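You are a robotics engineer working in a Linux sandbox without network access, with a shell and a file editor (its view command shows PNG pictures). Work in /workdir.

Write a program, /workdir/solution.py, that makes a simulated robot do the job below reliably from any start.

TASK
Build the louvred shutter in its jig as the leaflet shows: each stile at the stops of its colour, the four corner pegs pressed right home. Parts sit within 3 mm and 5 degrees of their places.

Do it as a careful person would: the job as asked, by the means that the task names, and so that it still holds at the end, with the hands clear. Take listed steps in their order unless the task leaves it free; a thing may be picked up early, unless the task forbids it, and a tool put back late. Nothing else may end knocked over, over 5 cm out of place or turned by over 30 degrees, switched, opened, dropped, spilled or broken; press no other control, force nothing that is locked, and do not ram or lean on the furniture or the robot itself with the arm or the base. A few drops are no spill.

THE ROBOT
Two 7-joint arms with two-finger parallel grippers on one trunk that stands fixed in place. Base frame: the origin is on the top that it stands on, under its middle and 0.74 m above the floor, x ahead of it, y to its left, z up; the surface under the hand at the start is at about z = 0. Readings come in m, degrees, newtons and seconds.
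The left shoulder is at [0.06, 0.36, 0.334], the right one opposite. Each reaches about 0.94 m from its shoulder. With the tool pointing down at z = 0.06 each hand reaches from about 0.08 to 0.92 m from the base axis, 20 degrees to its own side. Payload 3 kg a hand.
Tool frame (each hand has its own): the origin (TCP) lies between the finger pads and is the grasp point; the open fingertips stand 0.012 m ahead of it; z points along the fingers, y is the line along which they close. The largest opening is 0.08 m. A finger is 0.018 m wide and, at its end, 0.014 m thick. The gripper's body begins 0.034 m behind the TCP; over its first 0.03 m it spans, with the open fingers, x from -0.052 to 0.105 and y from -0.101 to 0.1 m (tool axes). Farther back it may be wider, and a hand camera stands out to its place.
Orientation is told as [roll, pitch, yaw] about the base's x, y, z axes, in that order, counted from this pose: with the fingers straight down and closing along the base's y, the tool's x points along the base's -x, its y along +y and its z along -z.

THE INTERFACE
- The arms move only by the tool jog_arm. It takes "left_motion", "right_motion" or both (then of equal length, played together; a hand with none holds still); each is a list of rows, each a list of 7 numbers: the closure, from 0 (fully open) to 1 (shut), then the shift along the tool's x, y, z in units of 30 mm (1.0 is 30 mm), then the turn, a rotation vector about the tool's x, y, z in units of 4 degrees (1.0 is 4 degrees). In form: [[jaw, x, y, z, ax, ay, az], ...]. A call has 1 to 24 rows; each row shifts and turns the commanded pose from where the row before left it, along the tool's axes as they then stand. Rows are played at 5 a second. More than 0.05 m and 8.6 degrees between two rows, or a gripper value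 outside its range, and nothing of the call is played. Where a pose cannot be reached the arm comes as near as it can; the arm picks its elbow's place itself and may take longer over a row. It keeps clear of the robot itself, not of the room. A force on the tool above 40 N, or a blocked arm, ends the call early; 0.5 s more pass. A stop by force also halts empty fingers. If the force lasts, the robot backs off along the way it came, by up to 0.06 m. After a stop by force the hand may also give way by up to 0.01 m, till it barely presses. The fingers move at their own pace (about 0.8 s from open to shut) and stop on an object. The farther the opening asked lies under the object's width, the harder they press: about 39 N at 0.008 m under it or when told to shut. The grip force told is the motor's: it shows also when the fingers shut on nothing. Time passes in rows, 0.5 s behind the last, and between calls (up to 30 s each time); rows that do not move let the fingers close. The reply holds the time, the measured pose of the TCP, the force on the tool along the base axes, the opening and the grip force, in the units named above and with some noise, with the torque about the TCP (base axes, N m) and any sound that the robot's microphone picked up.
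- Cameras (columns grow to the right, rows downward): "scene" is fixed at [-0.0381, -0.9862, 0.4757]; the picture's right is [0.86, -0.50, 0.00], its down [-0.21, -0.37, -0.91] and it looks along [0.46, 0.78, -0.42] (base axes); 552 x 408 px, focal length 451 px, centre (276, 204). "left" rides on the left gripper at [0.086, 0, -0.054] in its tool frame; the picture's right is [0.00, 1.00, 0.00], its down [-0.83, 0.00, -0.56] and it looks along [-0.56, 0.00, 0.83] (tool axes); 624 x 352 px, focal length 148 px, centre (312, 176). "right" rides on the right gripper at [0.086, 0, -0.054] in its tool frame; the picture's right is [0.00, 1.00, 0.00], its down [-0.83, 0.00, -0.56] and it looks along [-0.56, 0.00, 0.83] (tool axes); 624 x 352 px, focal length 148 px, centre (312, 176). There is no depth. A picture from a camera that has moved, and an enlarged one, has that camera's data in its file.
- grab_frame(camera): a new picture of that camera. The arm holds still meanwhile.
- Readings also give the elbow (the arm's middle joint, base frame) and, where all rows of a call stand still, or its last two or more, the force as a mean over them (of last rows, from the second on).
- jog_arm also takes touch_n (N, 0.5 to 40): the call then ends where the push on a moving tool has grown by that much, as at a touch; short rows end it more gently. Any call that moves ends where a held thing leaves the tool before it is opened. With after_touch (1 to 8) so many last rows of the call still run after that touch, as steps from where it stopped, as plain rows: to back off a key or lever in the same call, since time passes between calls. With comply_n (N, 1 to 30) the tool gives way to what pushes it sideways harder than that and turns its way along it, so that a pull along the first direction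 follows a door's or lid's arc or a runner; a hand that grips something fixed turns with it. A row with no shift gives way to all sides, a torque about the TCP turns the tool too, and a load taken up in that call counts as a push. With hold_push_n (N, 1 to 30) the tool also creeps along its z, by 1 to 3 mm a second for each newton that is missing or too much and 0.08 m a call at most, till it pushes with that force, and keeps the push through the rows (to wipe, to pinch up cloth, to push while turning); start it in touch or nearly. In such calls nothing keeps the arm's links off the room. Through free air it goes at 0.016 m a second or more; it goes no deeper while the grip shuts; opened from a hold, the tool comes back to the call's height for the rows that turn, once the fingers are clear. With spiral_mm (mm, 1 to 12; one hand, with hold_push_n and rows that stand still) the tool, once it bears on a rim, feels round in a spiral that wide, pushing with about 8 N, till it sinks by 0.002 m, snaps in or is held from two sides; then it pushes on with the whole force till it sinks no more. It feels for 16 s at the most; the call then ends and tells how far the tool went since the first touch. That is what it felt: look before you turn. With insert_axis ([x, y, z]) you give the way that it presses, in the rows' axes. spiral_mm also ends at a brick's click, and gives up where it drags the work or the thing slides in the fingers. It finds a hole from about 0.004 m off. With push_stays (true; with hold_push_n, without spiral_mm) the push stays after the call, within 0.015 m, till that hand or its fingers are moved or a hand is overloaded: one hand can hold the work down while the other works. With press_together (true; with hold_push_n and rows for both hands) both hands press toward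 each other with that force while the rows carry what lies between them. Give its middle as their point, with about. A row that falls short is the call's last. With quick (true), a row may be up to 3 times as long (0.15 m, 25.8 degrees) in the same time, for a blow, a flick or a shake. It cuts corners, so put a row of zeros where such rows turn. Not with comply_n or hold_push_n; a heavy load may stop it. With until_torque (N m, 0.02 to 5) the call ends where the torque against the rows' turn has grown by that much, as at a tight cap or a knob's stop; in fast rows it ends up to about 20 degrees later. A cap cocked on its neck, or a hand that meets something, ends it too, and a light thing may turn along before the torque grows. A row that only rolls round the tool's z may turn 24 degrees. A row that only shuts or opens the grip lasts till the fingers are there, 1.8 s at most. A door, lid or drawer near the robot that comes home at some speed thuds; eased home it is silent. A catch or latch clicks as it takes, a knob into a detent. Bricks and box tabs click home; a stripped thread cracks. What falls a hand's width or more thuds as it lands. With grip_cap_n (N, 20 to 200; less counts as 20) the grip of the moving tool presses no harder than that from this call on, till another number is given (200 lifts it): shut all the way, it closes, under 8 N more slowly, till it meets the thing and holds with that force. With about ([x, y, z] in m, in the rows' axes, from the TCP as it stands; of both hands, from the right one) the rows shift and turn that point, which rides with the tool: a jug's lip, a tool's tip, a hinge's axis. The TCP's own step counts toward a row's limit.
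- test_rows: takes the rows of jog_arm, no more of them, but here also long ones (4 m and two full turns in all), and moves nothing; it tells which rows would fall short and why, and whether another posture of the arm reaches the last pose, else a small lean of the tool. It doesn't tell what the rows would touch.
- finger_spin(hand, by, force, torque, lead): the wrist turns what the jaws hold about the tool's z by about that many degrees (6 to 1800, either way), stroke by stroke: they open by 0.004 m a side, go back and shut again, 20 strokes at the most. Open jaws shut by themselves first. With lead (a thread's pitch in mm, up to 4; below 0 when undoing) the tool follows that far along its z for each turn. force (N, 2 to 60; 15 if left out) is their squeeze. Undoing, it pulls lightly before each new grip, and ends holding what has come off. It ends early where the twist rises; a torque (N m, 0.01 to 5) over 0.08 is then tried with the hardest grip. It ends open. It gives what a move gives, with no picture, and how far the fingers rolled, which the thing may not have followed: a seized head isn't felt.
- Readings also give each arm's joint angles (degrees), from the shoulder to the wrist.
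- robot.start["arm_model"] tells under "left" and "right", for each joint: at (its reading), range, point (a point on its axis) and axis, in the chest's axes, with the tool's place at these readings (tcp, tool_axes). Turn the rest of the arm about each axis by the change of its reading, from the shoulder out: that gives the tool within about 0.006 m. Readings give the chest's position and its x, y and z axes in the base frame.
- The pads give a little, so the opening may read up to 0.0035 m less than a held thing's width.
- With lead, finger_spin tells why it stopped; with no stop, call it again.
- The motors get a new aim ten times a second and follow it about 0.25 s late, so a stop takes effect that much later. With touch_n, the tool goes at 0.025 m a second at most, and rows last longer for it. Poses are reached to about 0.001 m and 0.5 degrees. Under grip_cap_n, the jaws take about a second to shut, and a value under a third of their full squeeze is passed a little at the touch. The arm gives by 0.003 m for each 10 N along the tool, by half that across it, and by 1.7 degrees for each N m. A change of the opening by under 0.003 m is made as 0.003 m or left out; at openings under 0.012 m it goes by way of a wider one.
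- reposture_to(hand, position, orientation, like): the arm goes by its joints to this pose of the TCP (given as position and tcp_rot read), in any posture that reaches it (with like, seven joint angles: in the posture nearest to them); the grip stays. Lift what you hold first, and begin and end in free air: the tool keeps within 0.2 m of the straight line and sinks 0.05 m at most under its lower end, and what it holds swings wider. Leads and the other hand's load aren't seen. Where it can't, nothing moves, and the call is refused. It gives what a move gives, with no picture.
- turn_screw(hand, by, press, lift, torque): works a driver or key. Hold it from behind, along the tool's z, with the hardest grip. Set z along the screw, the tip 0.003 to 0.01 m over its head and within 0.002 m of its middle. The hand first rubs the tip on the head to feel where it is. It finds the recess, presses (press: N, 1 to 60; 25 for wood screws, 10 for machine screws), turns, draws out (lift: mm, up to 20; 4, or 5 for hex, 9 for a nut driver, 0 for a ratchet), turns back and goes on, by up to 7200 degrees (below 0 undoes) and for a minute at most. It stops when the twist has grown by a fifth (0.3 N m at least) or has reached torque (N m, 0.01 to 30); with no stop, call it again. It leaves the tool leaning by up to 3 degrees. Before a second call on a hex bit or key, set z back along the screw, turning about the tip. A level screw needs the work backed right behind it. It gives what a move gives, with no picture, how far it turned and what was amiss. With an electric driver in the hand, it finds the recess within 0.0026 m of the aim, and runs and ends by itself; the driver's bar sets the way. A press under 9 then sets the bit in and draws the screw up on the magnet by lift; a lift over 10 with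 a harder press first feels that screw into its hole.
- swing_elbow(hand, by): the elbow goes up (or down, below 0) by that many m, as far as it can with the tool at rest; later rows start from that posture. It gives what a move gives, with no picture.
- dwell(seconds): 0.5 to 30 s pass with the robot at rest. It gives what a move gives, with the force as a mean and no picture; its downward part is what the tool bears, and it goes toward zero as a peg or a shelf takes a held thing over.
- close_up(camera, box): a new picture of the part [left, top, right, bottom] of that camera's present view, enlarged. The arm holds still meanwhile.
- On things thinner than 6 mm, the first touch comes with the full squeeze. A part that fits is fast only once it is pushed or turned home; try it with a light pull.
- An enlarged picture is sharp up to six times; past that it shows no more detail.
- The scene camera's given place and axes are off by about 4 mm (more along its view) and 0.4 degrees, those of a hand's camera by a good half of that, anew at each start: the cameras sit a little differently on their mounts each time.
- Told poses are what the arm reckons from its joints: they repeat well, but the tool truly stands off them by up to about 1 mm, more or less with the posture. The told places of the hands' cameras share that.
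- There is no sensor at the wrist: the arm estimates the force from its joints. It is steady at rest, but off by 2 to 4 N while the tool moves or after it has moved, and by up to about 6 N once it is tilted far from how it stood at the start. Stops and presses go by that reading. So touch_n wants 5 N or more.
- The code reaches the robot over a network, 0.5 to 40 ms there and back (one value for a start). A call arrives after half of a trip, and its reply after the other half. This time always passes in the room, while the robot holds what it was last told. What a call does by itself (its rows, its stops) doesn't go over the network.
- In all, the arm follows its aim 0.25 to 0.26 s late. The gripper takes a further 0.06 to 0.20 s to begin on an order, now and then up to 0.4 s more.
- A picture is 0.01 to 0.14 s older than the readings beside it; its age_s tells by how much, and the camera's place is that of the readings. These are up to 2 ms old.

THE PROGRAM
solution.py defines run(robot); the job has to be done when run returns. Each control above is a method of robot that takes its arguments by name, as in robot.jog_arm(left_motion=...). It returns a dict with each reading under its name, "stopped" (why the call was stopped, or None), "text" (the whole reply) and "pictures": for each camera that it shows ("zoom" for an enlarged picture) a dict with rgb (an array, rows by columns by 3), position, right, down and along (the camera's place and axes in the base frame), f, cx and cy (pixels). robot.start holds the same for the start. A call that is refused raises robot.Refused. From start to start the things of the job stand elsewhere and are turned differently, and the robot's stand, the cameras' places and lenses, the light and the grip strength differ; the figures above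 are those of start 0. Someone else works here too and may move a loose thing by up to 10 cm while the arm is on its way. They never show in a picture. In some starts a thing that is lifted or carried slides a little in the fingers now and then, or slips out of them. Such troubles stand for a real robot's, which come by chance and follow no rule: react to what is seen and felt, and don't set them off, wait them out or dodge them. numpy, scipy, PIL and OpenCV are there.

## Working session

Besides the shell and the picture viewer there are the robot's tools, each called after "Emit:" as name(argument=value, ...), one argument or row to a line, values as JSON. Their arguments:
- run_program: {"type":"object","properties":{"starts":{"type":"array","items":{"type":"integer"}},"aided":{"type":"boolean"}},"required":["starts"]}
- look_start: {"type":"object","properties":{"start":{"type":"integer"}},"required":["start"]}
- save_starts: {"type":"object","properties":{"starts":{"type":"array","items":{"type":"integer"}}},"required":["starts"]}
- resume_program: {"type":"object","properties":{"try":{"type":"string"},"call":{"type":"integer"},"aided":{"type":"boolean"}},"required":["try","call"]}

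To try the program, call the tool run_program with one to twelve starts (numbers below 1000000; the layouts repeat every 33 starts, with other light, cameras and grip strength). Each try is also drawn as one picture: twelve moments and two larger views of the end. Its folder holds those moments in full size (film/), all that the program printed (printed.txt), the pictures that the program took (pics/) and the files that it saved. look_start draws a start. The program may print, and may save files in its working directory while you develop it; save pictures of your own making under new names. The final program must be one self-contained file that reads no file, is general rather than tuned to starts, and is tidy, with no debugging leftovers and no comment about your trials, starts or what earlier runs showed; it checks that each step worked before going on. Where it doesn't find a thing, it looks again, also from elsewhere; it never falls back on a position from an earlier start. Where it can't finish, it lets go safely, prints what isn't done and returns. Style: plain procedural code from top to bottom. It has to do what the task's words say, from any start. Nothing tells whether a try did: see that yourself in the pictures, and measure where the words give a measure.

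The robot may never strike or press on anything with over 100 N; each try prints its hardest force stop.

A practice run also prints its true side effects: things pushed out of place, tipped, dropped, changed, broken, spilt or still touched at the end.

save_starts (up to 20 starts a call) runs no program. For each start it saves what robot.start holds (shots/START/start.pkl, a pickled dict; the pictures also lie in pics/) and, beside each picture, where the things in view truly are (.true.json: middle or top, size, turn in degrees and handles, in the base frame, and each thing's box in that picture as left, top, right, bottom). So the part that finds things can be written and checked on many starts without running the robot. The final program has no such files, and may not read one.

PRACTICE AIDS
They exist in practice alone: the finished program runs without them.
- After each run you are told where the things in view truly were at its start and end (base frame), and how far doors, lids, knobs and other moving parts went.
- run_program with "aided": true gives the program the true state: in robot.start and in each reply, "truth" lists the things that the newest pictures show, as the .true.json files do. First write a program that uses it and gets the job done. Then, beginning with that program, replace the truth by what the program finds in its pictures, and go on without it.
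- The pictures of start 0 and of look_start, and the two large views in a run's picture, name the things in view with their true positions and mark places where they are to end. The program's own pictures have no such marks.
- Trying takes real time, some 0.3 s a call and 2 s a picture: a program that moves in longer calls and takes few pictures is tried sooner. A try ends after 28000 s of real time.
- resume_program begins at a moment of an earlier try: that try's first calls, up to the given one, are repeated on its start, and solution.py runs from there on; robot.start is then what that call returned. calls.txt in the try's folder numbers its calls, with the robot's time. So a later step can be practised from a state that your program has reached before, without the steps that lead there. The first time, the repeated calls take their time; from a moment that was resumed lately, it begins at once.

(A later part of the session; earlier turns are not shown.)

```bash
cd /workdir && ls src dev runs && cat runs/008_start0/out.txt | tail -80
```

```text
dev:
base.py
build.sh
bundle.py
c.py
col.py
hooks.py
jig0.py
jig1.py
jig2.py
kin.py
lib0.py
mont.py
mounts.pkl
parts1.py
parts2.py
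sf.py
show.py
t1.py
tile.py
tr.py

runs:
002_start1
004_start0
005_start0
006_start0
006_start1
006_start16
007_start0
008_start0

src:
00_head.py
10_geometry.py
20_models.py
30_vision.py
40_motion.py
50_planning.py
60_finding.py
70_job.py
176 223s   play r 6 [334.8 181.5 94.7 -0.1 18.0 -180.0] err (2.0 -0.2 -0.3 0.1 0.0 -0.3) F [3.1, 1.2, -2.3] o 40.1   
177 223s   TEXT hardest press of base, trunk or arm so far: 50 N
177 223s   TEXT stops so far: 2, the hardest at 90 N
177 224s   play r 3 [334.8 181.5 94.7 -0.1 18.0 -180.0] err (0.1 0.0 -0.2 0.1 0.0 0.2) F [1.5, 1.1, -1.5] o 40.1   
178 224s   TEXT hardest press of base, trunk or arm so far: 50 N
178 224s   TEXT stops so far: 2, the hardest at 90 N
178 228s   play r 19 [334.9 181.6 52.7 -0.1 18.0 -180.0] err (0.0 -0.5 8.9 0.1 0.0 -0.2) F [4.0, -1.3, -2.5] o 40.1 {'touch_n': 12} stopped in row 15 (right hand): the force on the tool changed by as much as was asked; the commanded 
179 228s   TEXT hardest press of base, trunk or arm so far: 50 N
179 228s   TEXT stops so far: 2, the hardest at 90 N
179 230s   play r 9 [334.8 181.5 99.7 -0.1 18.0 -180.0] err (-1.0 0.6 0.6 0.1 0.0 0.3) F [1.2, 0.7, -2.3] o 40.1   
181 230s   fit#61 rail [180, 181] [333.2 182.2 59.4 -0.2 -1.2 -179.6] d (-0.8 0.2 0.1 0.1 1.3 0.0) sup 1.00
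182 230s   TEXT hardest press of base, trunk or arm so far: 50 N
182 230s   TEXT stops so far: 2, the hardest at 90 N
182 231s   play r 3 [334.7 181.3 94.6 -0.1 19.3 180.0] err (-0.6 0.7 1.0 0.0 0.2 0.3) F [0.6, 0.6, -1.4] o 40.1   
183 231s   TEXT hardest press of base, trunk or arm so far: 50 N
183 231s   TEXT stops so far: 2, the hardest at 90 N
183 232s   play r 3 [334.7 181.3 94.6 -0.1 19.3 180.0] err (0.4 0.2 0.1 -0.3 -0.2 -0.2) F [0.4, 1.4, -1.9] o 40.1   
184 232s   TEXT hardest press of base, trunk or arm so far: 50 N
184 232s   TEXT stops so far: 2, the hardest at 90 N
184 233s   play r 3 [334.7 181.3 94.6 -0.1 19.3 180.0] err (-0.4 0.1 0.3 -0.1 0.1 0.2) F [1.2, 0.6, -1.1] o 40.1   
185 233s   TEXT hardest press of base, trunk or arm so far: 50 N
185 233s   TEXT stops so far: 2, the hardest at 90 N
185 234s   play r 3 [334.7 181.3 94.6 -0.1 19.3 180.0] err (-0.6 -0.1 -0.3 -0.1 0.1 0.2) F [1.2, 1.0, -1.1] o 40.1   
186 234s   TEXT hardest press of base, trunk or arm so far: 50 N
186 234s   TEXT stops so far: 2, the hardest at 90 N
186 236s   play r 3 [334.7 181.3 94.6 -0.1 19.3 180.0] err (0.4 -0.5 0.1 0.4 -0.2 -0.2) F [1.5, 1.4, -0.7] o 40.1   
187 236s   TEXT hardest press of base, trunk or arm so far: 50 N
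187 236s   TEXT stops so far: 2, the hardest at 90 N
187 237s   play r 18 [334.7 181.4 52.6 -0.1 19.3 180.0] err (0.4 -0.7 34.9 0.1 -0.4 -0.1) F [2.4, 0.7, -2.3] o 40.1 {'touch_n': 12} stopped in row 6 (right hand): the force on the tool changed by as much as was asked; the commanded  
188 237s   TEXT hardest press of base, trunk or arm so far: 50 N
188 237s   TEXT stops so far: 2, the hardest at 90 N
188 239s   play r 6 [334.7 181.3 99.6 -0.1 19.3 180.0] err (-0.3 0.3 -0.3 -0.1 0.3 -0.0) F [2.3, 0.7, -1.5] o 40.1   
190 239s   fit#62 rail [189, 190] [335.4 181.7 58.3 -0.1 0.9 -179.9] d (0.9 0.1 -0.2 0.0 -1.1 0.1) sup 1.00
191 239s   TEXT hardest press of base, trunk or arm so far: 50 N
191 239s   TEXT stops so far: 2, the hardest at 90 N
191 240s   play r 3 [334.5 181.2 94.8 -0.0 18.2 179.9] err (0.6 0.5 0.1 0.1 0.3 0.1) F [3.1, 0.2, -1.1] o 40.1   
192 240s   TEXT hardest press of base, trunk or arm so far: 50 N
192 240s   TEXT stops so far: 2, the hardest at 90 N
192 241s   play r 3 [334.5 181.2 94.8 -0.0 18.2 179.9] err (-0.0 -0.4 -0.3 0.1 0.3 0.0) F [2.0, 0.4, -1.1] o 40.1   
193 241s   TEXT hardest press of base, trunk or arm so far: 50 N
193 241s   TEXT stops so far: 2, the hardest at 90 N
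193 242s   play r 3 [334.5 181.2 94.8 -0.0 18.2 179.9] err (-0.1 0.5 0.2 -0.2 -0.2 0.0) F [2.0, -0.1, -1.9] o 40.1   
194 242s   TEXT hardest press of base, trunk or arm so far: 50 N
194 242s   TEXT stops so far: 2, the hardest at 90 N
194 244s   play r 3 [334.5 181.2 94.8 -0.0 18.2 179.9] err (-0.3 -0.0 -0.3 0.2 -0.4 0.1) F [2.3, 0.7, -2.7] o 40.1   
195 244s   TEXT hardest press of base, trunk or arm so far: 50 N
195 244s   TEXT stops so far: 2, the hardest at 90 N
195 245s   play r 3 [334.5 181.2 94.8 -0.0 18.2 179.9] err (-0.1 0.1 0.1 0.1 0.3 0.1) F [2.6, 1.8, -2.4] o 40.1   
196 245s   TEXT hardest press of base, trunk or arm so far: 50 N
196 245s   TEXT stops so far: 2, the hardest at 90 N
196 248s   play r 19 [334.6 181.3 52.8 -0.0 18.2 179.9] err (0.8 -0.2 7.2 0.1 0.3 0.0) F [4.1, -1.1, -2.6] o 40.1 {'touch_n': 12} stopped in row 16 (right hand): the force on the tool changed by as much as was asked; the commanded 
197 248s   TEXT hardest press of base, trunk or arm so far: 50 N
197 248s   TEXT stops so far: 2, the hardest at 90 N
197 251s   play r 9 [334.5 181.2 99.8 -0.0 18.2 179.9] err (-1.1 -0.0 0.5 -0.0 0.0 -0.0) F [1.9, 1.8, -1.5] o 40.1   
199 251s   fit#63 rail [198, 199] [333.3 181.4 59.1 -0.1 -0.6 180.0] d (-0.6 0.1 -0.2 0.0 0.7 -0.0) sup 1.00
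200 251s   TEXT hardest press of base, trunk or arm so far: 50 N
200 251s   TEXT stops so far: 2, the hardest at 90 N
200 252s   play r 3 [334.6 181.1 95.0 0.0 18.9 179.9] err (-1.4 0.2 0.4 0.1 -0.2 -0.1) F [2.4, 1.0, -2.7] o 40.1   
201 252s   TEXT hardest press of base, trunk or arm so far: 50 N
201 252s   TEXT stops so far: 2, the hardest at 90 N
201 253s   play r 3 [334.6 181.1 95.0 0.0 18.9 179.9] err (-0.6 -0.6 -0.2 0.1 -0.2 -0.1) F [2.1, 0.3, -2.9] o 40.1   
202 253s   TEXT hardest press of base, trunk or arm so far: 50 N
202 253s   TEXT stops so far: 2, the hardest at 90 N
202 254s   play r 3 [334.6 181.1 95.0 0.0 18.9 179.9] err (0.2 0.2 0.2 -0.4 0.1 -0.2) F [2.4, 1.3, -3.0] o 40.1   
203 254s   TEXT hardest press of base, trunk or arm so far: 50 N
203 254s   TEXT stops so far: 2, the hardest at 90 N
203 255s   play r 3 [334.6 181.1 95.0 0.0 18.9 179.9] err (0.4 -0.0 0.0 0.1 -0.2 0.4) F [2.6, 1.4, -2.3] o 40.1   
204 255s   TEXT hardest press of base, trunk or arm so far: 50 N
204 255s   TEXT stops so far: 2, the hardest at 90 N
204 256s   play r 3 [334.6 181.1 95.0 0.0 18.9 179.9] err (0.5 -0.0 0.4 0.3 0.2 -0.2) F [1.7, 1.7, -1.8] o 40.1   
205 256s   TEXT hardest press of base, trunk or arm so far: 50 N
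205 256s   TEXT stops so far: 2, the hardest at 90 N
205 260s   play r 18 [334.7 181.2 53.0 0.0 18.9 179.9] err (0.6 0.1 6.7 0.2 0.5 -0.1) F [5.3, -2.2, -1.9] o 40.1 {'touch_n': 12} stopped in row 16 (right hand): the force on the tool changed by as much as was asked; the commanded 
206 260s   TEXT hardest press of base, trunk or arm so far: 50 N
206 260s   TEXT stops so far: 2, the hardest at 90 N
206 262s   play r 10 [334.6 181.1 100.0 0.0 18.9 179.9] err (-1.1 0.3 -0.3 -0.1 -0.1 -0.1) F [3.1, 2.7, -2.5] o 40.1   
206 262s  <place False
206 262s  JIG left [335.2 29.9 0.2 0.1 -0.0 -0.1] [-0.4 -1.1 0.9 -0.1 -0.1 0.4]
206 262s  JIG right [335.1 30.8 0.5 0.1 -0.1 0.0] [-0.3 1.7 1.2 0.0 0.3 0.0]
206 262s  END cpu 30
```

```bash
cd /workdir && cat src/00_head.py src/10_geometry.py src/20_models.py src/30_vision.py
```

```text
import itertools

import cv2
import numpy as np
from scipy.spatial.transform import Rotation

DOWN = np.diag([-1.0, 1.0, -1.0, 1.0])
WIDE = 0.08
EDGE_STEP = 5.0
EDGE_NOISE = 1.5
PLATE, STOPS = 0.012, 0.059
GROOVE_SLANT = 35.0
GROOVE_LENGTH = 0.0328
GROOVE_MOUTHS = 0.0041 + 0.032 * np.arange(-3, 4)
SLAT_TILT = 21.0
ON_TOP = (0.02, 0.02, 0.001, 0.1, 0.1, 5)
STATIONS = [("left", 0.32, 0.4), ("left", 0.46, 0.42), ("right", 0.3, -0.38), ("right", 0.55, -0.38), ("right", 0.42, -0.1),
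            ("left", 0.3, 0.55), ("right", 0.36, -0.53), ("right", 0.64, -0.45), ("left", 0.6, 0.48), ("left", 0.36, 0.25),
            ("right", 0.3, -0.25), ("left", 0.22, 0.05)]
SIDE = {"left": 1, "right": -1}
NOW, AIM, JAWS, LENS, MOUNT, GAIN, SHOULDER, JIG = {}, {}, {}, {}, {}, {}, {}, {}
PARTS, FIXED = [], []


# ---------------------------------------------------------------- poses and solids

def shift(x=0.0, y=0.0, z=0.0):
    pose = np.eye(4)
    pose[:3, 3] = x, y, z
    return pose


def turn(axis, degrees):
    pose = np.eye(4)
    pose[:3, :3] = Rotation.from_euler(axis, degrees, degrees=True).as_matrix()
    return pose


def twist(x):
    """The pose for a shift (m) and a rotation vector (rad)."""
    pose = shift(*x[:3])
    pose[:3, :3] = cv2.Rodrigues(np.array(x[3:6], float))[0]
    return pose


def inverse(pose):
    back = np.eye(4)
    back[:3, :3] = pose[:3, :3].T
    back[:3, 3] = -pose[:3, :3].T @ pose[:3, 3]
    return back


def apply(pose, points):
    return np.asarray(points, float) @ pose[:3, :3].T + pose[:3, 3]


def difference(first, second):
    """Shift and rotation vector, in base axes, that lead from the first pose to the second."""
    spin = Rotation.from_matrix(second[:3, :3] @ first[:3, :3].T).as_rotvec()
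    return np.r_[second[:3, 3] - first[:3, 3], spin]


def nudged(pose, change):
    """The pose shifted, and turned about its own origin, in base axes."""
    moved = twist(change)
    moved[:3, 3] += pose[:3, 3]
    moved[:3, :3] = moved[:3, :3] @ pose[:3, :3]
    return moved


def apart(first, second):
    """Distance (m) and angle (degrees) between two poses."""
    change = difference(first, second)
    return np.linalg.norm(change[:3]), np.degrees(np.linalg.norm(change[3:]))


def heading(pose):
    return np.degrees(np.arctan2(pose[1, 0], pose[0, 0]))


def block(low, high, chamfer=0.0):
    """A box as half spaces (normal, offset); its top edges may be chamfered."""
    planes = [np.r_[axis, high[i]] for i, axis in enumerate(np.eye(3))]
    planes += [np.r_[-axis, -low[i]] for i, axis in enumerate(np.eye(3))]
    if chamfer:
        planes += [(planes[i] + planes[2] - [0, 0, 0, chamfer]) / np.sqrt(2) for i in (0, 1, 3, 4)]
    return np.array(planes)


def placed(solids, pose):
    moved = []
    for planes in solids:
        normals = planes[:, :3] @ pose[:3, :3].T
        moved.append(np.c_[normals, planes[:, 3] + normals @ pose[:3, 3]])
    return moved


def hidden(points, eye, solids):
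    """Which of the points have a solid between them and the eye."""
    blocked = np.zeros(len(points), bool)
    rays = eye - points
    for planes in solids:
        height = points @ planes[:, :3].T - planes[:, 3] + 0.0001
        rate = rays @ planes[:, :3].T + 1e-12
        crossing = -height / rate
        enter = np.where(rate < 0, crossing, 0.0).max(1).clip(0)
        leave = np.where(rate > 0, crossing, 1.0).min(1).clip(None, 1)
        blocked |= enter < leave
    return blocked


def clearance(points, solids):
    """Lower bound of the distance from the points to the solids; negative inside."""
    return min([(points @ p[:, :3].T - p[:, 3]).max(1).min() for p in solids], default=1.0)


def chain(points, closed=False):
    points = list(points) + (list(points[:1]) if closed else [])
    return list(zip(points[:-1], points[1:]))


def corners(low, high, z, inset=0.0):
    x0, y0, x1, y1 = low[0] + inset, low[1] + inset, high[0] - inset, high[1] - inset
    return [(x0, y0, z), (x1, y0, z), (x1, y1, z), (x0, y1, z)]


def block_edges(low, high, chamfer=0.0):
    foot, brow = corners(low, high, low[2]), corners(low, high, high[2] - chamfer)
    edges = chain(foot, True) + chain(brow, True) + list(zip(foot, brow))
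    if chamfer:
        edges += chain(corners(low, high, high[2], chamfer), True)
    return edges


def profile_edges(profile, half_width):
    """Edges of an (x, z) outline drawn out along y."""
    near, far = ([(x, side * half_width, z) for x, z in profile] for side in (-1, 1))
    return chain(near, True) + chain(far, True) + list(zip(near, far))


def ring(x, y, z, radius):
    angles = np.arange(20) * np.pi / 10
    radius /= np.cos(np.pi / 20)
    return chain([(x + radius * np.cos(a), y + radius * np.sin(a), z) for a in angles], True)


def shape(edges, solids, spacing=0.003):
    """A model: points along its edges, their directions, and its solids."""
    points, directions, numbers = [], [], []
    for number, (start, end) in enumerate(np.array(edges, float)):
        length = np.linalg.norm(end - start)
        count = max(1, int(round(length / spacing)))
        points += [start + (end - start) * (i + 0.5) / count for i in range(count)]
        directions += [(end - start) / length] * count
        numbers += [number] * count
    return dict(points=np.array(points), directions=np.array(directions), numbers=np.array(numbers),
                hull=np.vstack([np.reshape(edges, (-1, 3))[::2], points[::4]]), solids=solids)


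# ---------------------------------------------------------------- the kit
# Every part has its origin under its middle, x along its length and z up.
# A probe is (colour, weight, z, x0, x1, y0, y1): a patch that should show that colour, or should not.

def outline_probes(colour, z, half_length, half_width):
    sides = [(colour, -0.2, z, -half_length, half_length, y - 0.003, y + 0.003)
             for y in (-half_width - 0.005, half_width + 0.005)]
    ends = [(colour, weight, z, side * x - 0.006, side * x + 0.006, -half_width, half_width)
            for side in (-1, 1) for x, weight in ((half_length + 0.007, -0.12), (half_length - 0.007, 0.12))]
    return [(colour, 1.0, z, -half_length, half_length, -half_width, half_width)] + sides + ends


def stile_model(colour, side):
    """The grooves are cut into the face toward side * y."""
    profile = [(0.17, 0), (0.17, 0.01), (0.1295, 0.01), (0.1295, 0.035)]
    edges = profile_edges(profile + [(-x, z) for x, z in profile[::-1]], 0.018)
    edges += ring(0.15, 0, 0.01, 0.00425) + ring(-0.15, 0, 0.01, 0.00425)
    slope = -np.array([np.sin(np.radians(GROOVE_SLANT)), 0, np.cos(np.radians(GROOVE_SLANT))])
    for x in GROOVE_MOUTHS:
        mouth = np.array([(x - 0.0043, side * 0.018, 0.035), (x - 0.0043, side * 0.009, 0.035),
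                          (x + 0.0043, side * 0.009, 0.035), (x + 0.0043, side * 0.018, 0.035)])
        edges += chain([mouth[0] + 0.028 * slope, *mouth, mouth[3] + 0.033 * slope])
    edges += [((-0.025, side * y, 0.035), (0.025, side * y, 0.035)) for y in (-0.014, 0.004)]
    edges += [((x, -side * 0.01, 0.035), (x, 0, 0.035)) for x in (-0.03, 0.03)]
    solids = [block((-0.17, -0.018, 0), (0.17, 0.018, 0.01)), block((-0.1295, -0.018, 0), (0.1295, 0.018, 0.035))]
    probes = [(colour, 1.0, 0.035, -0.029, 0.029, -side * 0.005 - 0.008, -side * 0.005 + 0.008),
              ("wood", 0.3, 0.035, -0.03, 0.03, side * 0.01 - 0.005, side * 0.01 + 0.005)]
    probes += [("wood", 0.5, 0.035, x - 0.047, x + 0.047, -0.017, 0.017) for x in (-0.08, 0.08)]
    return dict(shape(edges, solids), probes=probes, size=(0.34, 0.036, 0.035), period=360, turns=[np.eye(4)])


def rail_model():
    profile = [(0.0785, 0), (0.0785, 0.01), (0.115, 0.01), (0.115, 0.035), (0.0785, 0.035), (0.0785, 0.045)]
    edges = profile_edges(profile + [(-x, z) for x, z in profile[::-1]], 0.02)
    edges += ring(0.097, 0, 0.035, 0.00455) + ring(-0.097, 0, 0.035, 0.00455)
    solids = [block((-0.115, -0.02, 0.01), (0.115, 0.02, 0.035)), block((-0.0785, -0.02, 0), (0.0785, 0.02, 0.045))]
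    return dict(shape(edges, solids), probes=outline_probes("wood", 0.04, 0.115, 0.02),
                size=(0.23, 0.04, 0.045), period=180, turns=[np.eye(4), turn("z", 180)])


def strip_model():
    low, high = (-0.17, -0.018, 0), (0.17, 0.018, 0.01)
    edges = block_edges(low, high) + ring(0.15, 0, 0.01, 0.00455) + ring(-0.15, 0, 0.01, 0.00455)
    return dict(shape(edges, [block(low, high)]), probes=outline_probes("wood", 0.01, 0.17, 0.018),
                size=(0.34, 0.036, 0.01), period=180, turns=[np.eye(4), turn("z", 180)])


def slat_model():
    low, high = (-0.087, -0.003, 0), (0.087, 0.003, 0.03)
    edges = block_edges((-0.087, -0.003, 0.0014), (0.087, 0.003, 0.0286))
    edges += chain(corners(low, high, 0.03, 0.001), True)
    return dict(shape(edges, [block(low, high, 0.0014)], 0.002), probes=outline_probes("pale", 0.03, 0.087, 0.003),
                size=(0.174, 0.006, 0.03), period=180, turns=[np.eye(4), turn("z", 180)])


def peg_model(eye=None):
    """With the eye's place in the peg's frame, the model has the outline that is seen from there."""
    edges = ring(0, 0, 0.06, 0.004)
    if eye is not None:
        bearing, half = np.arctan2(eye[1], eye[0]), np.arccos(0.004 / max(np.hypot(*eye[:2]), 0.005))
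        edges += [((0.004 * np.cos(a), 0.004 * np.sin(a), 0.004), (0.004 * np.cos(a), 0.004 * np.sin(a), 0.059))
                  for a in (bearing - half, bearing + half)]
    solid = np.vstack([placed([block((-0.0039, -0.0039, 0.002), (0.0039, 0.0039, 0.06))], turn("z", a))[0]
                       for a in (0, 30, 60)])
    probes = [("peg", 1.0, z, -0.002, 0.002, -0.002, 0.002) for z in (0.028, 0.038, 0.048, 0.059)]
    return dict(shape(edges, [solid], 0.0015), probes=probes, size=(0.008, 0.008, 0.06), period=1,
                turns=[turn("z", a) for a in range(0, 360, 30)], outline=peg_model,
                hull=np.vstack([corners((-0.003, -0.003), (0.003, 0.003), z) for z in np.linspace(0, 0.06, 7)]))


def jig_model():
    """Its x leads from the red stops to the blue ones."""
    low, high = (-0.1346, -0.1896, 0), (0.1346, 0.1896, PLATE)
    edges = chain(corners(low, high, PLATE), True) + chain(corners((-0.0772, -0.1258), (0.0772, 0.1258), 0.017), True)
    solids, probes = [block(low, high), block((-0.0785, -0.127, 0), (0.0785, 0.127, 0.017), 0.0013)], []
    for mirror in ((1, 1, 1), (1, -1, 1), (-1, 1, 1), (-1, -1, 1)):
        for wall in ((0.085, 0.1705, PLATE), (0.133, 0.1881, STOPS)), ((0.1155, 0.13, PLATE), (0.133, 0.1705, STOPS)):
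            low, high = np.sort(np.multiply(wall, mirror), axis=0)
            edges += block_edges(low, high - (0, 0, 0.0042)) + chain(corners(low, high, STOPS, 0.003), True)
            solids.append(block(low, high, 0.0042))
            probes.append(("blue" if mirror[0] > 0 else "red", 1.0, STOPS, low[0], high[0], low[1], high[1]))
    return dict(shape(edges, solids, 0.004), probes=probes, period=360)


def leaflet_model():
    """Its origin is the middle of the board's foot; the board leans back along x."""
    lean = turn("y", 30)
    edges = chain(apply(lean, [(0, -0.21, 0), (0, 0.21, 0), (0, 0.21, 0.304), (0, -0.21, 0.304)]), True)
    face = placed([np.array([[-1.0, 0, 0, 0]])], lean)[0]
    solids = [np.vstack([block((0, -0.21, 0), (0.195, 0.21, 0.266)), face])]
    probes = [("white", 2.0, 0.0, 0.002, 0.014, -0.2, 0.2), ("white", -2.0, 0.0, -0.014, -0.002, -0.2, 0.2)]
    for x, _, z in apply(lean, [(0, 0, up) for up in (0.02, 0.08, 0.14)]):
        probes += [("white", weight, z, x - 0.004, x + 0.004, side * y - 0.008, side * y + 0.008)
                   for side in (-1, 1) for y, weight in ((0.2, 0.5), (0.22, -0.5))]
        probes.append(("white", 1.0, z, x - 0.01, x + 0.01, -0.2, 0.2))
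    return dict(shape(edges, solids, 0.006), probes=probes, period=360)


MODELS = {"blue stile": stile_model("blue", -1), "red stile": stile_model("red", 1), "rail": rail_model(),
          "cover strip": strip_model(), "slat": slat_model(), "peg": peg_model(),
          "jig": jig_model(), "leaflet": leaflet_model()}

GRIPS = {"blue stile": (0.031, 0.0145 + 0.032 * np.arange(-3, 3)),
         "red stile": (0.031, 0.0145 + 0.032 * np.arange(-3, 3)),
         "rail": (0.04, 0.015 * np.arange(-4, 5)),
         "cover strip": (0.0135, 0.02 * np.arange(-4, 5)),
         "slat": (0.032, (-0.015, 0.0, 0.015)),
         "peg": (0.061, (0.0,))}

SEATS = ([("blue stile", shift(0.097, 0, PLATE) @ turn("z", -90)),
          ("red stile", shift(-0.097, 0, PLATE) @ turn("z", -90))]
         + [("rail", shift(0, y, PLATE)) for y in (0.15, -0.15)]
         + [("slat", shift(0, -x, PLATE + 0.035) @ turn("x", GROOVE_SLANT) @ shift(z=-GROOVE_LENGTH))
            for x in GROOVE_MOUTHS]
         + [("cover strip", shift(x, 0, PLATE + 0.035) @ turn("z", -90)) for x in (0.097, -0.097)]
         + [("peg", shift(x, y, PLATE)) for y in (0.15, -0.15) for x in (0.097, -0.097)])


# ---------------------------------------------------------------- fitting models to pictures

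def camera(view):
    return view["told"] @ MOUNT[view["hand"]]


def pixels(view, points):
    """Array coordinates of points that are given in the camera's frame."""
    return points[..., :2] / np.maximum(points[..., 2:], 1e-4) * view["f"] + view["centre"]


def project(view, points):
    return pixels(view, apply(inverse(camera(view)), points))


def unproject(view, spots, z):
    """Where the rays through these pixels meet the level z."""
    eye = camera(view)
    flat = (np.atleast_2d(spots) - view["centre"]) / view["f"]
    rays = np.c_[flat, np.ones(len(flat))] @ eye[:3, :3].T
    return eye[:3, 3] + rays * ((z - eye[2, 3]) / np.minimum(rays[:, 2:], -1e-3))


def sample(image, spots):
    spots = spots.astype(np.float32)
    return cv2.remap(image, spots[..., 0], spots[..., 1], cv2.INTER_LINEAR, borderMode=cv2.BORDER_REPLICATE)


def gripper_solids(opening, margin):
    solids = [block((-0.034, -0.105, -0.12), (0.034, 0.105, -0.036 + margin))]
    for pose in (np.eye(4), turn("z", 180)):
        inner, wide = opening / 2 - margin, 0.0095 + margin
        solids += placed([block((-wide, inner, -0.011), (wide, opening / 2 + 0.015 + margin, 0.0115 + margin)),
                          block((-wide - 0.002, inner + 0.006, -0.05),
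                                (wide + 0.002, opening / 2 + 0.028 + margin, -0.008))], pose)
    return solids


def in_sight(view, points, solids, border=4):
    """Which of these points of the base frame the picture shows."""
    eye = camera(view)
    local = apply(inverse(eye), points)
    spots = pixels(view, local)
    size = np.array(view["image"].shape[1::-1])
    shown = (local[:, 2] > 0.02) & (spots > border).all(1) & (spots < size - 1 - border).all(1)
    own = placed(gripper_solids(view["opening"], 0.002), view["tool"])
    shown[shown] = ~hidden(points[shown], eye[:3, 3], list(solids) + own)
    return shown


def match_edges(view, model, pose, solids, reach):
    """For each visible edge point of the model, the colour steps near it in the picture (reach in m)."""
    if "outline" in model:
        model = model["outline"](apply(inverse(pose), camera(view)[:3, 3]))
    shown = np.flatnonzero(in_sight(view, apply(pose, model["points"]), placed(model["solids"], pose) + solids))
    if len(shown) < 3:
        return None
    relative = inverse(camera(view)) @ pose
    local = apply(relative, model["points"][shown])
    spots = pixels(view, local)
    scale = view["f"] / local[:, 2]
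    along = pixels(view, local + 1e-4 * model["directions"][shown] @ relative[:3, :3].T) - spots
    length = np.linalg.norm(along, axis=1)
    along /= length[:, None] + 1e-12
    across = along[:, ::-1] * [1, -1]

    offsets = spots[None] - spots[:, None]
    crowded = ((np.abs((offsets * across[:, None]).sum(2)) < 3.0)
               & (np.abs((offsets * along[:, None]).sum(2)) < 18 * length[:, None])
               & (np.abs(along @ along.T) > 0.97)
               & (model["numbers"][shown][None] != model["numbers"][shown][:, None])).any(1)
    span = np.clip(reach * scale, 2.5, 45)
    steps = np.arange(-np.ceil(span.max()) - 2, np.ceil(span.max()) + 3)
    line = spots[:, None] + steps[None, :, None] * across[:, None]
    profile = sum(sample(view["image"], line + k * along[:, None]) for k in (-1.2, 0, 1.2)) / 3
    slope = np.linalg.norm(profile[:, 2:] - profile[:, :-2], axis=2)
    before, here, after = slope[:, :-2], slope[:, 1:-1], slope[:, 2:]
    where = steps[2:-2] + 0.5 * (before - after) / np.minimum(before - 2 * here + after, -1e-6)
    strength = np.where((here > before) & (here >= after) & (np.abs(where) < span[:, None]), here, 0)
    best = np.argsort(-strength, axis=1)[:, :3]
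    strength, where = np.take_along_axis(strength, best, 1), np.take_along_axis(where, best, 1)
    found = (strength > EDGE_STEP) & (strength > 0.25 * strength[:, :1])
    targets = np.where(found, (spots * across).sum(1)[:, None] + where, 1e4)
    weight = np.clip(strength / 25, 0.2, 1) * np.where(crowded, 0.1, 1.0)[:, None]
    weight *= np.clip(length / (0.6e-4 * scale), 0.1, 1)[:, None]
    return dict(view=view, points=model["points"][shown], across=across, targets=targets, weight=weight,
                scale=scale, crosswise=np.abs(model["directions"][shown, 0]) < 0.8)


def misfit(match, relative):
    """Signed pixel distances from the projected edge points to their candidate steps."""
    spots = pixels(match["view"], apply(relative, match["points"]))
    return (spots * match["across"]).sum(1)[:, None] - match["targets"]


def adjust(matches, relative, x, spread, width):
    """Robust least squares over x; relative(x, view) is the model's pose in that camera's frame."""
    for narrowing in (1.0, 0.7, 0.5, 0.4):
        normal = np.diag(1 / spread ** 2)
        pull = -x / spread ** 2
        for match in matches:
            errors = misfit(match, relative(x, match["view"]))
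            soft = np.maximum(narrowing * width * match["scale"], 0.7)[:, None]
            weights = match["weight"] / (1 + (errors / soft) ** 2) ** 2
            choice = weights.argmax(1)[:, None]
            error = np.take_along_axis(errors, choice, 1)[:, 0]
            weight = np.take_along_axis(weights, choice, 1)[:, 0] / EDGE_NOISE ** 2
            slopes = np.array([misfit(match, relative(x + 1e-5 * unit, match["view"]))[:, 0] - errors[:, 0]
                               for unit in np.eye(len(x))]) / 1e-5
            normal += (slopes * weight) @ slopes.T
            pull -= slopes @ (weight * error)
        x = x + np.linalg.solve(normal, pull)
    return x


def support(matches, pose):
    """The share of the visible edges that lie on a step of colour: lengthwise or crosswise, whichever is less."""
    if not matches:
        return 0.0
    hits = np.concatenate([np.abs(misfit(m, inverse(camera(m["view"])) @ pose)).min(1)
                           < np.maximum(1.2, 0.0003 * m["scale"]) for m in matches])
    crosswise = np.concatenate([m["crosswise"] for m in matches])
    return min([hits[group].mean() for group in (crosswise, ~crosswise) if group.sum() >= 8], default=0.0)


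def fit(views, model, guess, spread, reaches, solids=()):
    """The model's pose near the guess, and its support. The spread (m, degrees) is in the model's axes."""
    spread = np.maximum(np.r_[spread[:3], np.radians(spread[3:])], 1e-6)
    x, matches = np.zeros(6), []
    for reach in reaches:
        matches = [match_edges(view, model, guess @ twist(x), list(solids), reach) for view in views]
        matches = [match for match in matches if match]
        x = adjust(matches, lambda x, view: inverse(camera(view)) @ guess @ twist(x), x, spread, reach)
    return guess @ twist(x), support(matches, guess @ twist(x))


def ramp(values, low, high):
    return np.clip((values - low) / (high - low), 0, 1)


def colour_map(view, colour):
    """Per pixel: +1 where it has the colour, -1 where not, and 0 where the gripper is in the way."""
    if colour not in view:
        red, green, blue = np.moveaxis(view["image"], 2, 0)
        total = red + green + blue + 6
        warm, yellow, light = 100 * (red - green) / total, 100 * (green - blue) / total, total / np.percentile(total, 45)
        share = {"wood": ramp(warm + 3 * ramp(light, 1.15, 1.5), 6.5, 8.5) * ramp(warm, 22, 16) * ramp(light, 0.85, 1.1),
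                 "pale": ramp(warm, -0.5, 1.5) * ramp(warm, 8.5, 6.5) * ramp(yellow, 1.5, 3) * ramp(light, 1.25, 1.6),
                 "peg": ramp(warm, 11, 14) * ramp(warm, 31, 26) * ramp(light, 1.4, 1.1),
                 "red": ramp(warm, 22, 28),
                 "blue": ramp(yellow, -8, -14),
                 "white": ramp(np.abs(warm), 5, 3) * ramp(light, 1.15, 1.45)}[colour]
        view[colour] = np.float32((2 * share - 1) * free_sight(view))
    return view[colour]


def free_sight(view):
    if "free" not in view:
        height, width = view["image"].shape[:2]
        spots = np.stack(np.meshgrid(np.arange(1.5, width, 4), np.arange(1.5, height, 4)), -1)
        rays = np.c_[(spots.reshape(-1, 2) - view["centre"]) / view["f"], np.ones(spots.size // 2)]
        shown = in_sight(view, apply(camera(view), 0.3 * rays), [], 0).reshape(spots.shape[:2])
        view["free"] = cv2.resize(np.float32(shown), (width, height))
    return view["free"]


def scan(views, model, area, yaws, cell=0.002, count=4, level=0.0):
    """The poses at which the model's colours fit best, with their scores; area is (x0, x1, y0, y1)."""
    found = []
    for yaw in yaws:
        frame = turn("z", yaw)
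        rim = apply(inverse(frame), corners(area[::2], area[1::2], 0))[:, :2]
        margin = np.abs([probe[3:] for probe in model["probes"]]).max(0).reshape(2, 2).max(1) + 2 * cell
        origin, pad = rim.min(0), np.ceil(margin / cell).astype(int)
        size = np.ceil((rim.max(0) - origin) / cell).astype(int) + 1
        sums, score = {}, np.zeros(size[::-1], np.float32)
        for colour, weight, z, x0, x1, y0, y1 in model["probes"]:
            if (colour, z) not in sums:
                plane = frame @ shift(*(origin - pad * cell), z + level)
                sums[colour, z] = cv2.integral(plan_view(views, colour, plane, cell, size + 2 * pad), sdepth=cv2.CV_32F)
            low = np.floor(np.array([x0, y0]) / cell + 1).astype(int) + pad
            high = np.maximum(np.floor(np.array([x1, y1]) / cell + 1).astype(int) + pad, low + 1)
            for sign, column, row in ((1, *low), (1, *high), (-1, low[0], high[1]), (-1, high[0], low[1])):
                score += sign * weight / np.prod(high - low) * sums[colour, z][row:, column:][:size[1], :size[0]]
        score /= sum(abs(probe[1]) for probe in model["probes"])
        rows, columns = np.nonzero((score >= cv2.dilate(score, np.ones((9, 9)))) & (score > 0.1))
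        for i in np.argsort(-score[rows, columns])[:4 * count]:
            pose = frame @ shift(*(origin + cell * np.array([columns[i], rows[i]])), level)
            if area[0] <= pose[0, 3] <= area[1] and area[2] <= pose[1, 3] <= area[3]:
                found.append((pose, float(score[rows[i], columns[i]])))
    best = []
    for pose, score in sorted(found, key=lambda item: -item[1]):
        if len(best) < count and not any(overlaps(model, pose, other) for other, _ in best):
            best.append((pose, score))
    return best


def plan_view(views, colour, plane, cell, size):
    """The pictures' mean colour map, laid onto a level grid."""
    total, seen = 0, 0
    for view in views:
        lens = np.array([[view["f"], 0, view["centre"][0]], [0, view["f"], view["centre"][1]], [0, 0, 1]])
        mapping = lens @ (inverse(camera(view)) @ plane)[:3, [0, 1, 3]] * (cell, cell, 1)
        colours, free = (cv2.warpPerspective(layer, mapping, tuple(map(int, size)),
                                             flags=cv2.INTER_LINEAR | cv2.WARP_INVERSE_MAP)
                         for layer in (colour_map(view, colour), free_sight(view)))
        total, seen = total + colours, seen + free
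    return total / np.maximum(seen, 1)


def overlaps(model, pose, other):
    """Whether two poses of a model stand for the same thing."""
    length, width, _ = model.get("size", (0.1, 0.1, 0))
    x, y, _ = apply(inverse(other), pose[:3, 3])
    return abs(x) < length / 2 + 0.008 and abs(y) < width / 2 + 0.008
```

```bash
cd /workdir && cat src/40_motion.py src/50_planning.py
```

```text
# ---------------------------------------------------------------- moving and looking

def note(reply):
    NOW.update({name: value for name, value in reply.items() if name != "pictures"})
    return reply


def tool_pose(hand):
    return shift(*NOW[hand + "_position"]) @ turn("xyz", NOW[hand + "_tcp_rot"]) @ DOWN


def pointing(place, yaw=0.0, pitch=0.0):
    return shift(*place) @ turn("z", yaw) @ turn("y", pitch) @ DOWN


def eased(count):
    """Shares of a way that starts and ends gently, with no step over 1 / count."""
    if count <= 1:
        return [1.0]
    steps = np.r_[0.3, 0.7, np.ones(max(0, int(np.ceil(count)) - 2)), 0.7, 0.3]
    return np.cumsum(steps) / steps.sum()


def straight(start, end, step):
    distance, angle = apart(start, end)
    change = difference(start, end)
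    return [nudged(start, change * share) for share in eased(max(distance / step, angle / min(7.0, 600 * step)))]


def play(robot, hand, poses, **options):
    """Take the tool through these poses, one to a row. Gives why it was stopped, or None."""
    for first in range(0, len(poses), 24):
        rows = []
        for pose in poses[first:first + 24]:
            step = inverse(AIM[hand]) @ pose
            spin = Rotation.from_matrix(step[:3, :3]).as_rotvec(degrees=True)
            rows.append(np.r_[1 - JAWS[hand] / WIDE, step[:3, 3] / 0.03, spin / 4].tolist())
            AIM[hand] = pose
        reply = note(robot.jog_arm(**{hand + "_motion": rows}, **options))
        distance, angle = apart(AIM[hand], tool_pose(hand))
        if reply["stopped"] or distance > 0.006 or angle > 2.5:
            AIM[hand] = tool_pose(hand)
            return reply["stopped"] or "the arm fell short"
    return None


def move(robot, hand, goal, step=0.03, **options):
    return play(robot, hand, straight(AIM[hand], goal, step) + [goal] * 2, **options)


def settle(robot, hand, goal, tries=4):
    """Trim away what the arm falls short of the goal in free air."""
    move(robot, hand, goal, 0.01)
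    for _ in range(tries):
        distance, angle = apart(tool_pose(hand), goal)
        if distance < 0.00045 and angle < 0.3 or distance > 0.005:
            break
        AIM[hand] = nudged(goal, 0.8 * difference(goal, tool_pose(hand)))
        move(robot, hand, goal)
    return apart(tool_pose(hand), goal)[0] < 0.002


def set_jaws(robot, hand, opening):
    JAWS[hand] = opening
    play(robot, hand, [AIM[hand]] * 4)
    return NOW[hand + "_opening"]


def picture(robot, hand, points=None, most=6.0):
    """A picture from this hand, enlarged so that it just holds the given points of the base frame."""
    box = [0, 0, 624, 352]
    if points is not None:
        local = apply(inverse(tool_pose(hand) @ LENS[hand]["mount"] @ MOUNT[hand]), np.atleast_2d(points))
        spots = pixels(LENS[hand], local).clip(0, (624, 352))
        low, high = spots.min(0) - 3, spots.max(0) + 3
        half = np.array([312, 176]) * np.clip(((high - low) / (624, 352)).max(), 1 / most, 1)
        middle = ((low + high) / 2).clip(half, (624, 352) - half)
        box = np.round(np.r_[middle - half, middle + half]).astype(int).tolist()
    shot = note(robot.close_up(camera=hand, box=box))["pictures"]["zoom"]
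    return as_view(hand, shot)


def as_view(hand, shot):
    told = shift(*shot["position"])
    told[:3, :3] = Rotation.from_matrix(np.c_[shot["right"], shot["down"], shot["along"]]).as_matrix()
    return dict(hand=hand, told=told, f=shot["f"], centre=np.array([shot["cx"], shot["cy"]]) - 0.5,
                image=cv2.GaussianBlur(np.float32(shot["rgb"] * GAIN.get(hand, 1)), (0, 0), 0.7),
                tool=tool_pose(hand), opening=NOW[hand + "_opening"])


def wake(robot):
    note(robot.start)
    for hand in ("left", "right"):
        view = as_view(hand, robot.grab_frame(camera=hand)["pictures"][hand])
        LENS[hand] = dict(f=view["f"], centre=view["centre"], mount=inverse(view["tool"]) @ view["told"])
        white = np.median(view["image"][315:345, 200:420], axis=(0, 1))
        GAIN[hand] = white.mean() / white
        AIM[hand], JAWS[hand], MOUNT[hand] = tool_pose(hand), WIDE, np.eye(4)


# ---------------------------------------------------------------- keeping clear and within reach

def hand_points(opening):
    """Points on the outside of the fingers, the gripper, its camera and the wrist, in the tool's frame."""
    half = opening / 2
    points = [(x, half + y, z) for y in (0.001, 0.0145) for x, z in ((0.006, 0.012), (0.009, 0.009), (0.009, -0.007))]
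    points += [(0.011, half + 0.02, -0.018), (0.011, half + 0.026, -0.03)]
    points += [(0.016, y, -0.036) for y in np.linspace(0, 0.092, 9)]
    points += [(0.016, 0.098, -0.04), (0.018, 0.101, -0.047), (0.02, 0.101, -0.07), (0.02, 0.104, -0.12)]
    points = [(a * x, b * y, z) for x, y, z in points for a in (-1, 1) for b in (-1, 1)]
    points += [(x, y, z) for y in (-0.02, 0, 0.02)
               for x, z in ((-0.052, -0.046), (-0.052, -0.085), (0.074, -0.058), (0.09, -0.048), (0.107, -0.068))]
    points += [(radius * np.cos(a), radius * np.sin(a), z) for a in np.arange(8) * np.pi / 4
               for radius, z in ((0.09, -0.13), (0.06, -0.2), (0.06, -0.29))]
    return np.array(points)


def solids_of(parts):
    return [solid for part in parts for solid in placed(MODELS[part["kind"]]["solids"], part["pose"])]


def surroundings(*without):
    return FIXED + solids_of(part for part in PARTS if not any(part is other for other in without))


def polar(hand, pose):
    """Radius, bearing and height of the tool about the shoulder, its unwrapped yaw, and its lean."""
    x, y, _ = pose[:3, 3] - SHOULDER[hand]
    bearing = np.degrees(np.arctan2(y, x))
    upright = pose @ DOWN
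    yaw = np.degrees(np.arctan2(upright[1, 0] - upright[0, 1], upright[0, 0] + upright[1, 1]))
    middle = bearing - 45 * SIDE[hand]
    yaw = middle + (yaw - middle + 180) % 360 - 180
    lean = Rotation.from_matrix((turn("z", -yaw) @ upright)[:3, :3]).as_rotvec()
    return np.r_[np.hypot(x, y), bearing, pose[2, 3], yaw, lean]


def from_polar(hand, place):
    radius, bearing, z, yaw = place[:4]
    x, y = SHOULDER[hand][:2] + radius * np.array([np.cos(np.radians(bearing)), np.sin(np.radians(bearing))])
    return twist([x, y, z, 0, 0, np.radians(yaw)]) @ twist(np.r_[0, 0, 0, place[4:]]) @ DOWN


def reachable(hand, pose):
    """Whether the arm takes this pose with its elbow up, neither folded shut nor stretched out."""
    inward = SHOULDER[hand] - apply(pose, (0, 0, -0.207))
    toward = inward * (1, 1, 0) - pose[:3, 2] * (pose[:2, 2] @ inward[:2])
    span = np.linalg.norm(inward - 0.088 * toward / np.linalg.norm(toward))
    _, bearing, _, yaw = polar(hand, pose)[:4]
    return 0.224 < span < 0.69 and abs(yaw - bearing + 45 * SIDE[hand]) < 152


def route(hand, start, goal, rise, bulge, window, step):
    """A way round the shoulder: raised, bulged outward, and turning within a window of its length."""
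    first, last = polar(hand, start), polar(hand, goal)
    shares = np.linspace(0, 1, 61)
    places = first + shares[:, None] * (last - first)
    places[:, 3:] = first[3:] + ramp(shares, *window)[:, None] * (last - first)[3:]
    places[:, 0] += bulge * np.sin(np.pi * shares)
    if rise is not None:
        places[:, 2] = max(first[2], last[2]) + rise
        places = np.vstack([first, places, last])
    change = np.diff(places, axis=0)
    distance = np.linalg.norm(change[:, :3] * [1, np.radians(places[:, 0].max()), 1], axis=1)
    angle = np.hypot(change[:, 3], np.degrees(np.linalg.norm(change[:, 4:], axis=1)))
    rows = np.r_[0, np.cumsum(np.maximum(distance / step, angle / (190 * step)) + 1e-9)]
    return [from_polar(hand, [np.interp(share * rows[-1], rows, column) for column in places.T])
            for share in eased(rows[-1])]


def travel(robot, hand, goal, load=None):
    """Take the hand, and the part that it carries, to the goal by a free way. Gives why it failed, or None."""
    points, step = hand_points(max(JAWS[hand], NOW[hand + "_opening"])), 0.04
    if load:
        points, step = np.vstack([points, apply(load["held"], MODELS[load["kind"]]["hull"])]), 0.025
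    solids = surroundings(load)
    wanted = min([0.012] + [clearance(apply(pose, points), solids) - 0.001 for pose in (AIM[hand], goal)])
    best, room = None, min(0.002, wanted)
    for rise, bulge, window in itertools.product((None, 0, 0.03, 0.08, 0.16), (0, 0.04, -0.05, 0.08),
                                                 ((0, 1), (0, 0.6), (0.4, 1))):
        poses = route(hand, AIM[hand], goal, rise, bulge, window, step)
        gap = clearance(np.vstack([apply(pose, points) for pose in poses]), solids)
        if gap >= room and all(reachable(hand, pose) for pose in poses[2:-2]):
            best, room = poses, gap
            if gap >= wanted:
                break
    if best is None:
        return "no free way"
    return play(robot, hand, best + [goal] * 2)


def park(robot, hand):
    goal = pointing((0.42, 0.52 * SIDE[hand], 0.32), 0, 15)
    if apart(AIM[hand], goal)[0] > 0.02:
        travel(robot, hand, goal)


def make_room(robot, hand):
    park(robot, "left" if hand == "right" else "right")


def look_from(robot, hand, target, distance, yaw=0.0, pitch=34.0):
    """Point the hand's camera at the target from that far. Tells whether it got there."""
    make_room(robot, hand)
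    pose = pointing((0, 0, 0), yaw, pitch)
    return not travel(robot, hand, shift(*(target - apply(pose @ LENS[hand]["mount"], (0, 0, distance)))) @ pose)


def choose_grip(part, seat):
    """The hand, the tool's pose in the part's frame and the part's turn in its seat; None if nothing fits."""
    model, (height, offsets) = MODELS[part["kind"]], GRIPS[part["kind"]]
    yaws = range(0, 360, 30) if part["kind"] == "peg" else (0, 180)
    options = []
    for hand, offset, yaw, pitch in itertools.product(SIDE, offsets, yaws, (0, 6, 12, 18, 22, 26, 30, -6, -12, -17)):
        grip = pointing((offset, 0, height + 0.004 * np.sin(np.radians(abs(pitch)))), yaw, pitch)
        taking = part["pose"] @ grip
        if not all(reachable(hand, shift(z=up) @ taking) for up in (0, 0.04, 0.08)):
            continue
        for way in model["turns"]:
            giving = entry(part["kind"], JIG[hand] @ seat) @ way @ grip
            if all(reachable(hand, shift(z=up) @ giving) for up in (0, 0.06)):
                rolls = [abs(place[3] - place[1] + 30 * SIDE[hand]) for place in (polar(hand, taking), polar(hand, giving))]
                cost = (abs(offset) / 0.02 + max(pitch / 15, -pitch / 6) + (rolls[0] + 1.5 * rolls[1]) / 120
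                        + 10 * polar(hand, taking)[0])
                options.append((cost, hand, grip, way, taking, giving))
    solids, best, room = surroundings(part), None, -0.002
    for _, hand, grip, way, taking, giving in sorted(options, key=lambda option: option[0])[:300]:
        gap = min(clearance(np.vstack([apply(shift(z=up) @ pose, hand_points(model["size"][1] + spare))
                                       for up in (0.001, 0.012, 0.024)]), solids)
                  for pose, spare in ((taking, 0.012), (giving, 0.007)))
        if gap > room + 0.0003:
            best, room = (hand, grip, way), gap
            if gap > 0.002:
                break
    return best


def entry(kind, seat):
    """Where a part is let go: a slat steeply in the mouths of its grooves, anything else in its seat."""
    if kind != "slat":
        return seat
    return seat @ shift(z=GROOVE_LENGTH - 0.0055) @ turn("x", SLAT_TILT - GROOVE_SLANT) @ shift(z=-0.003)
```

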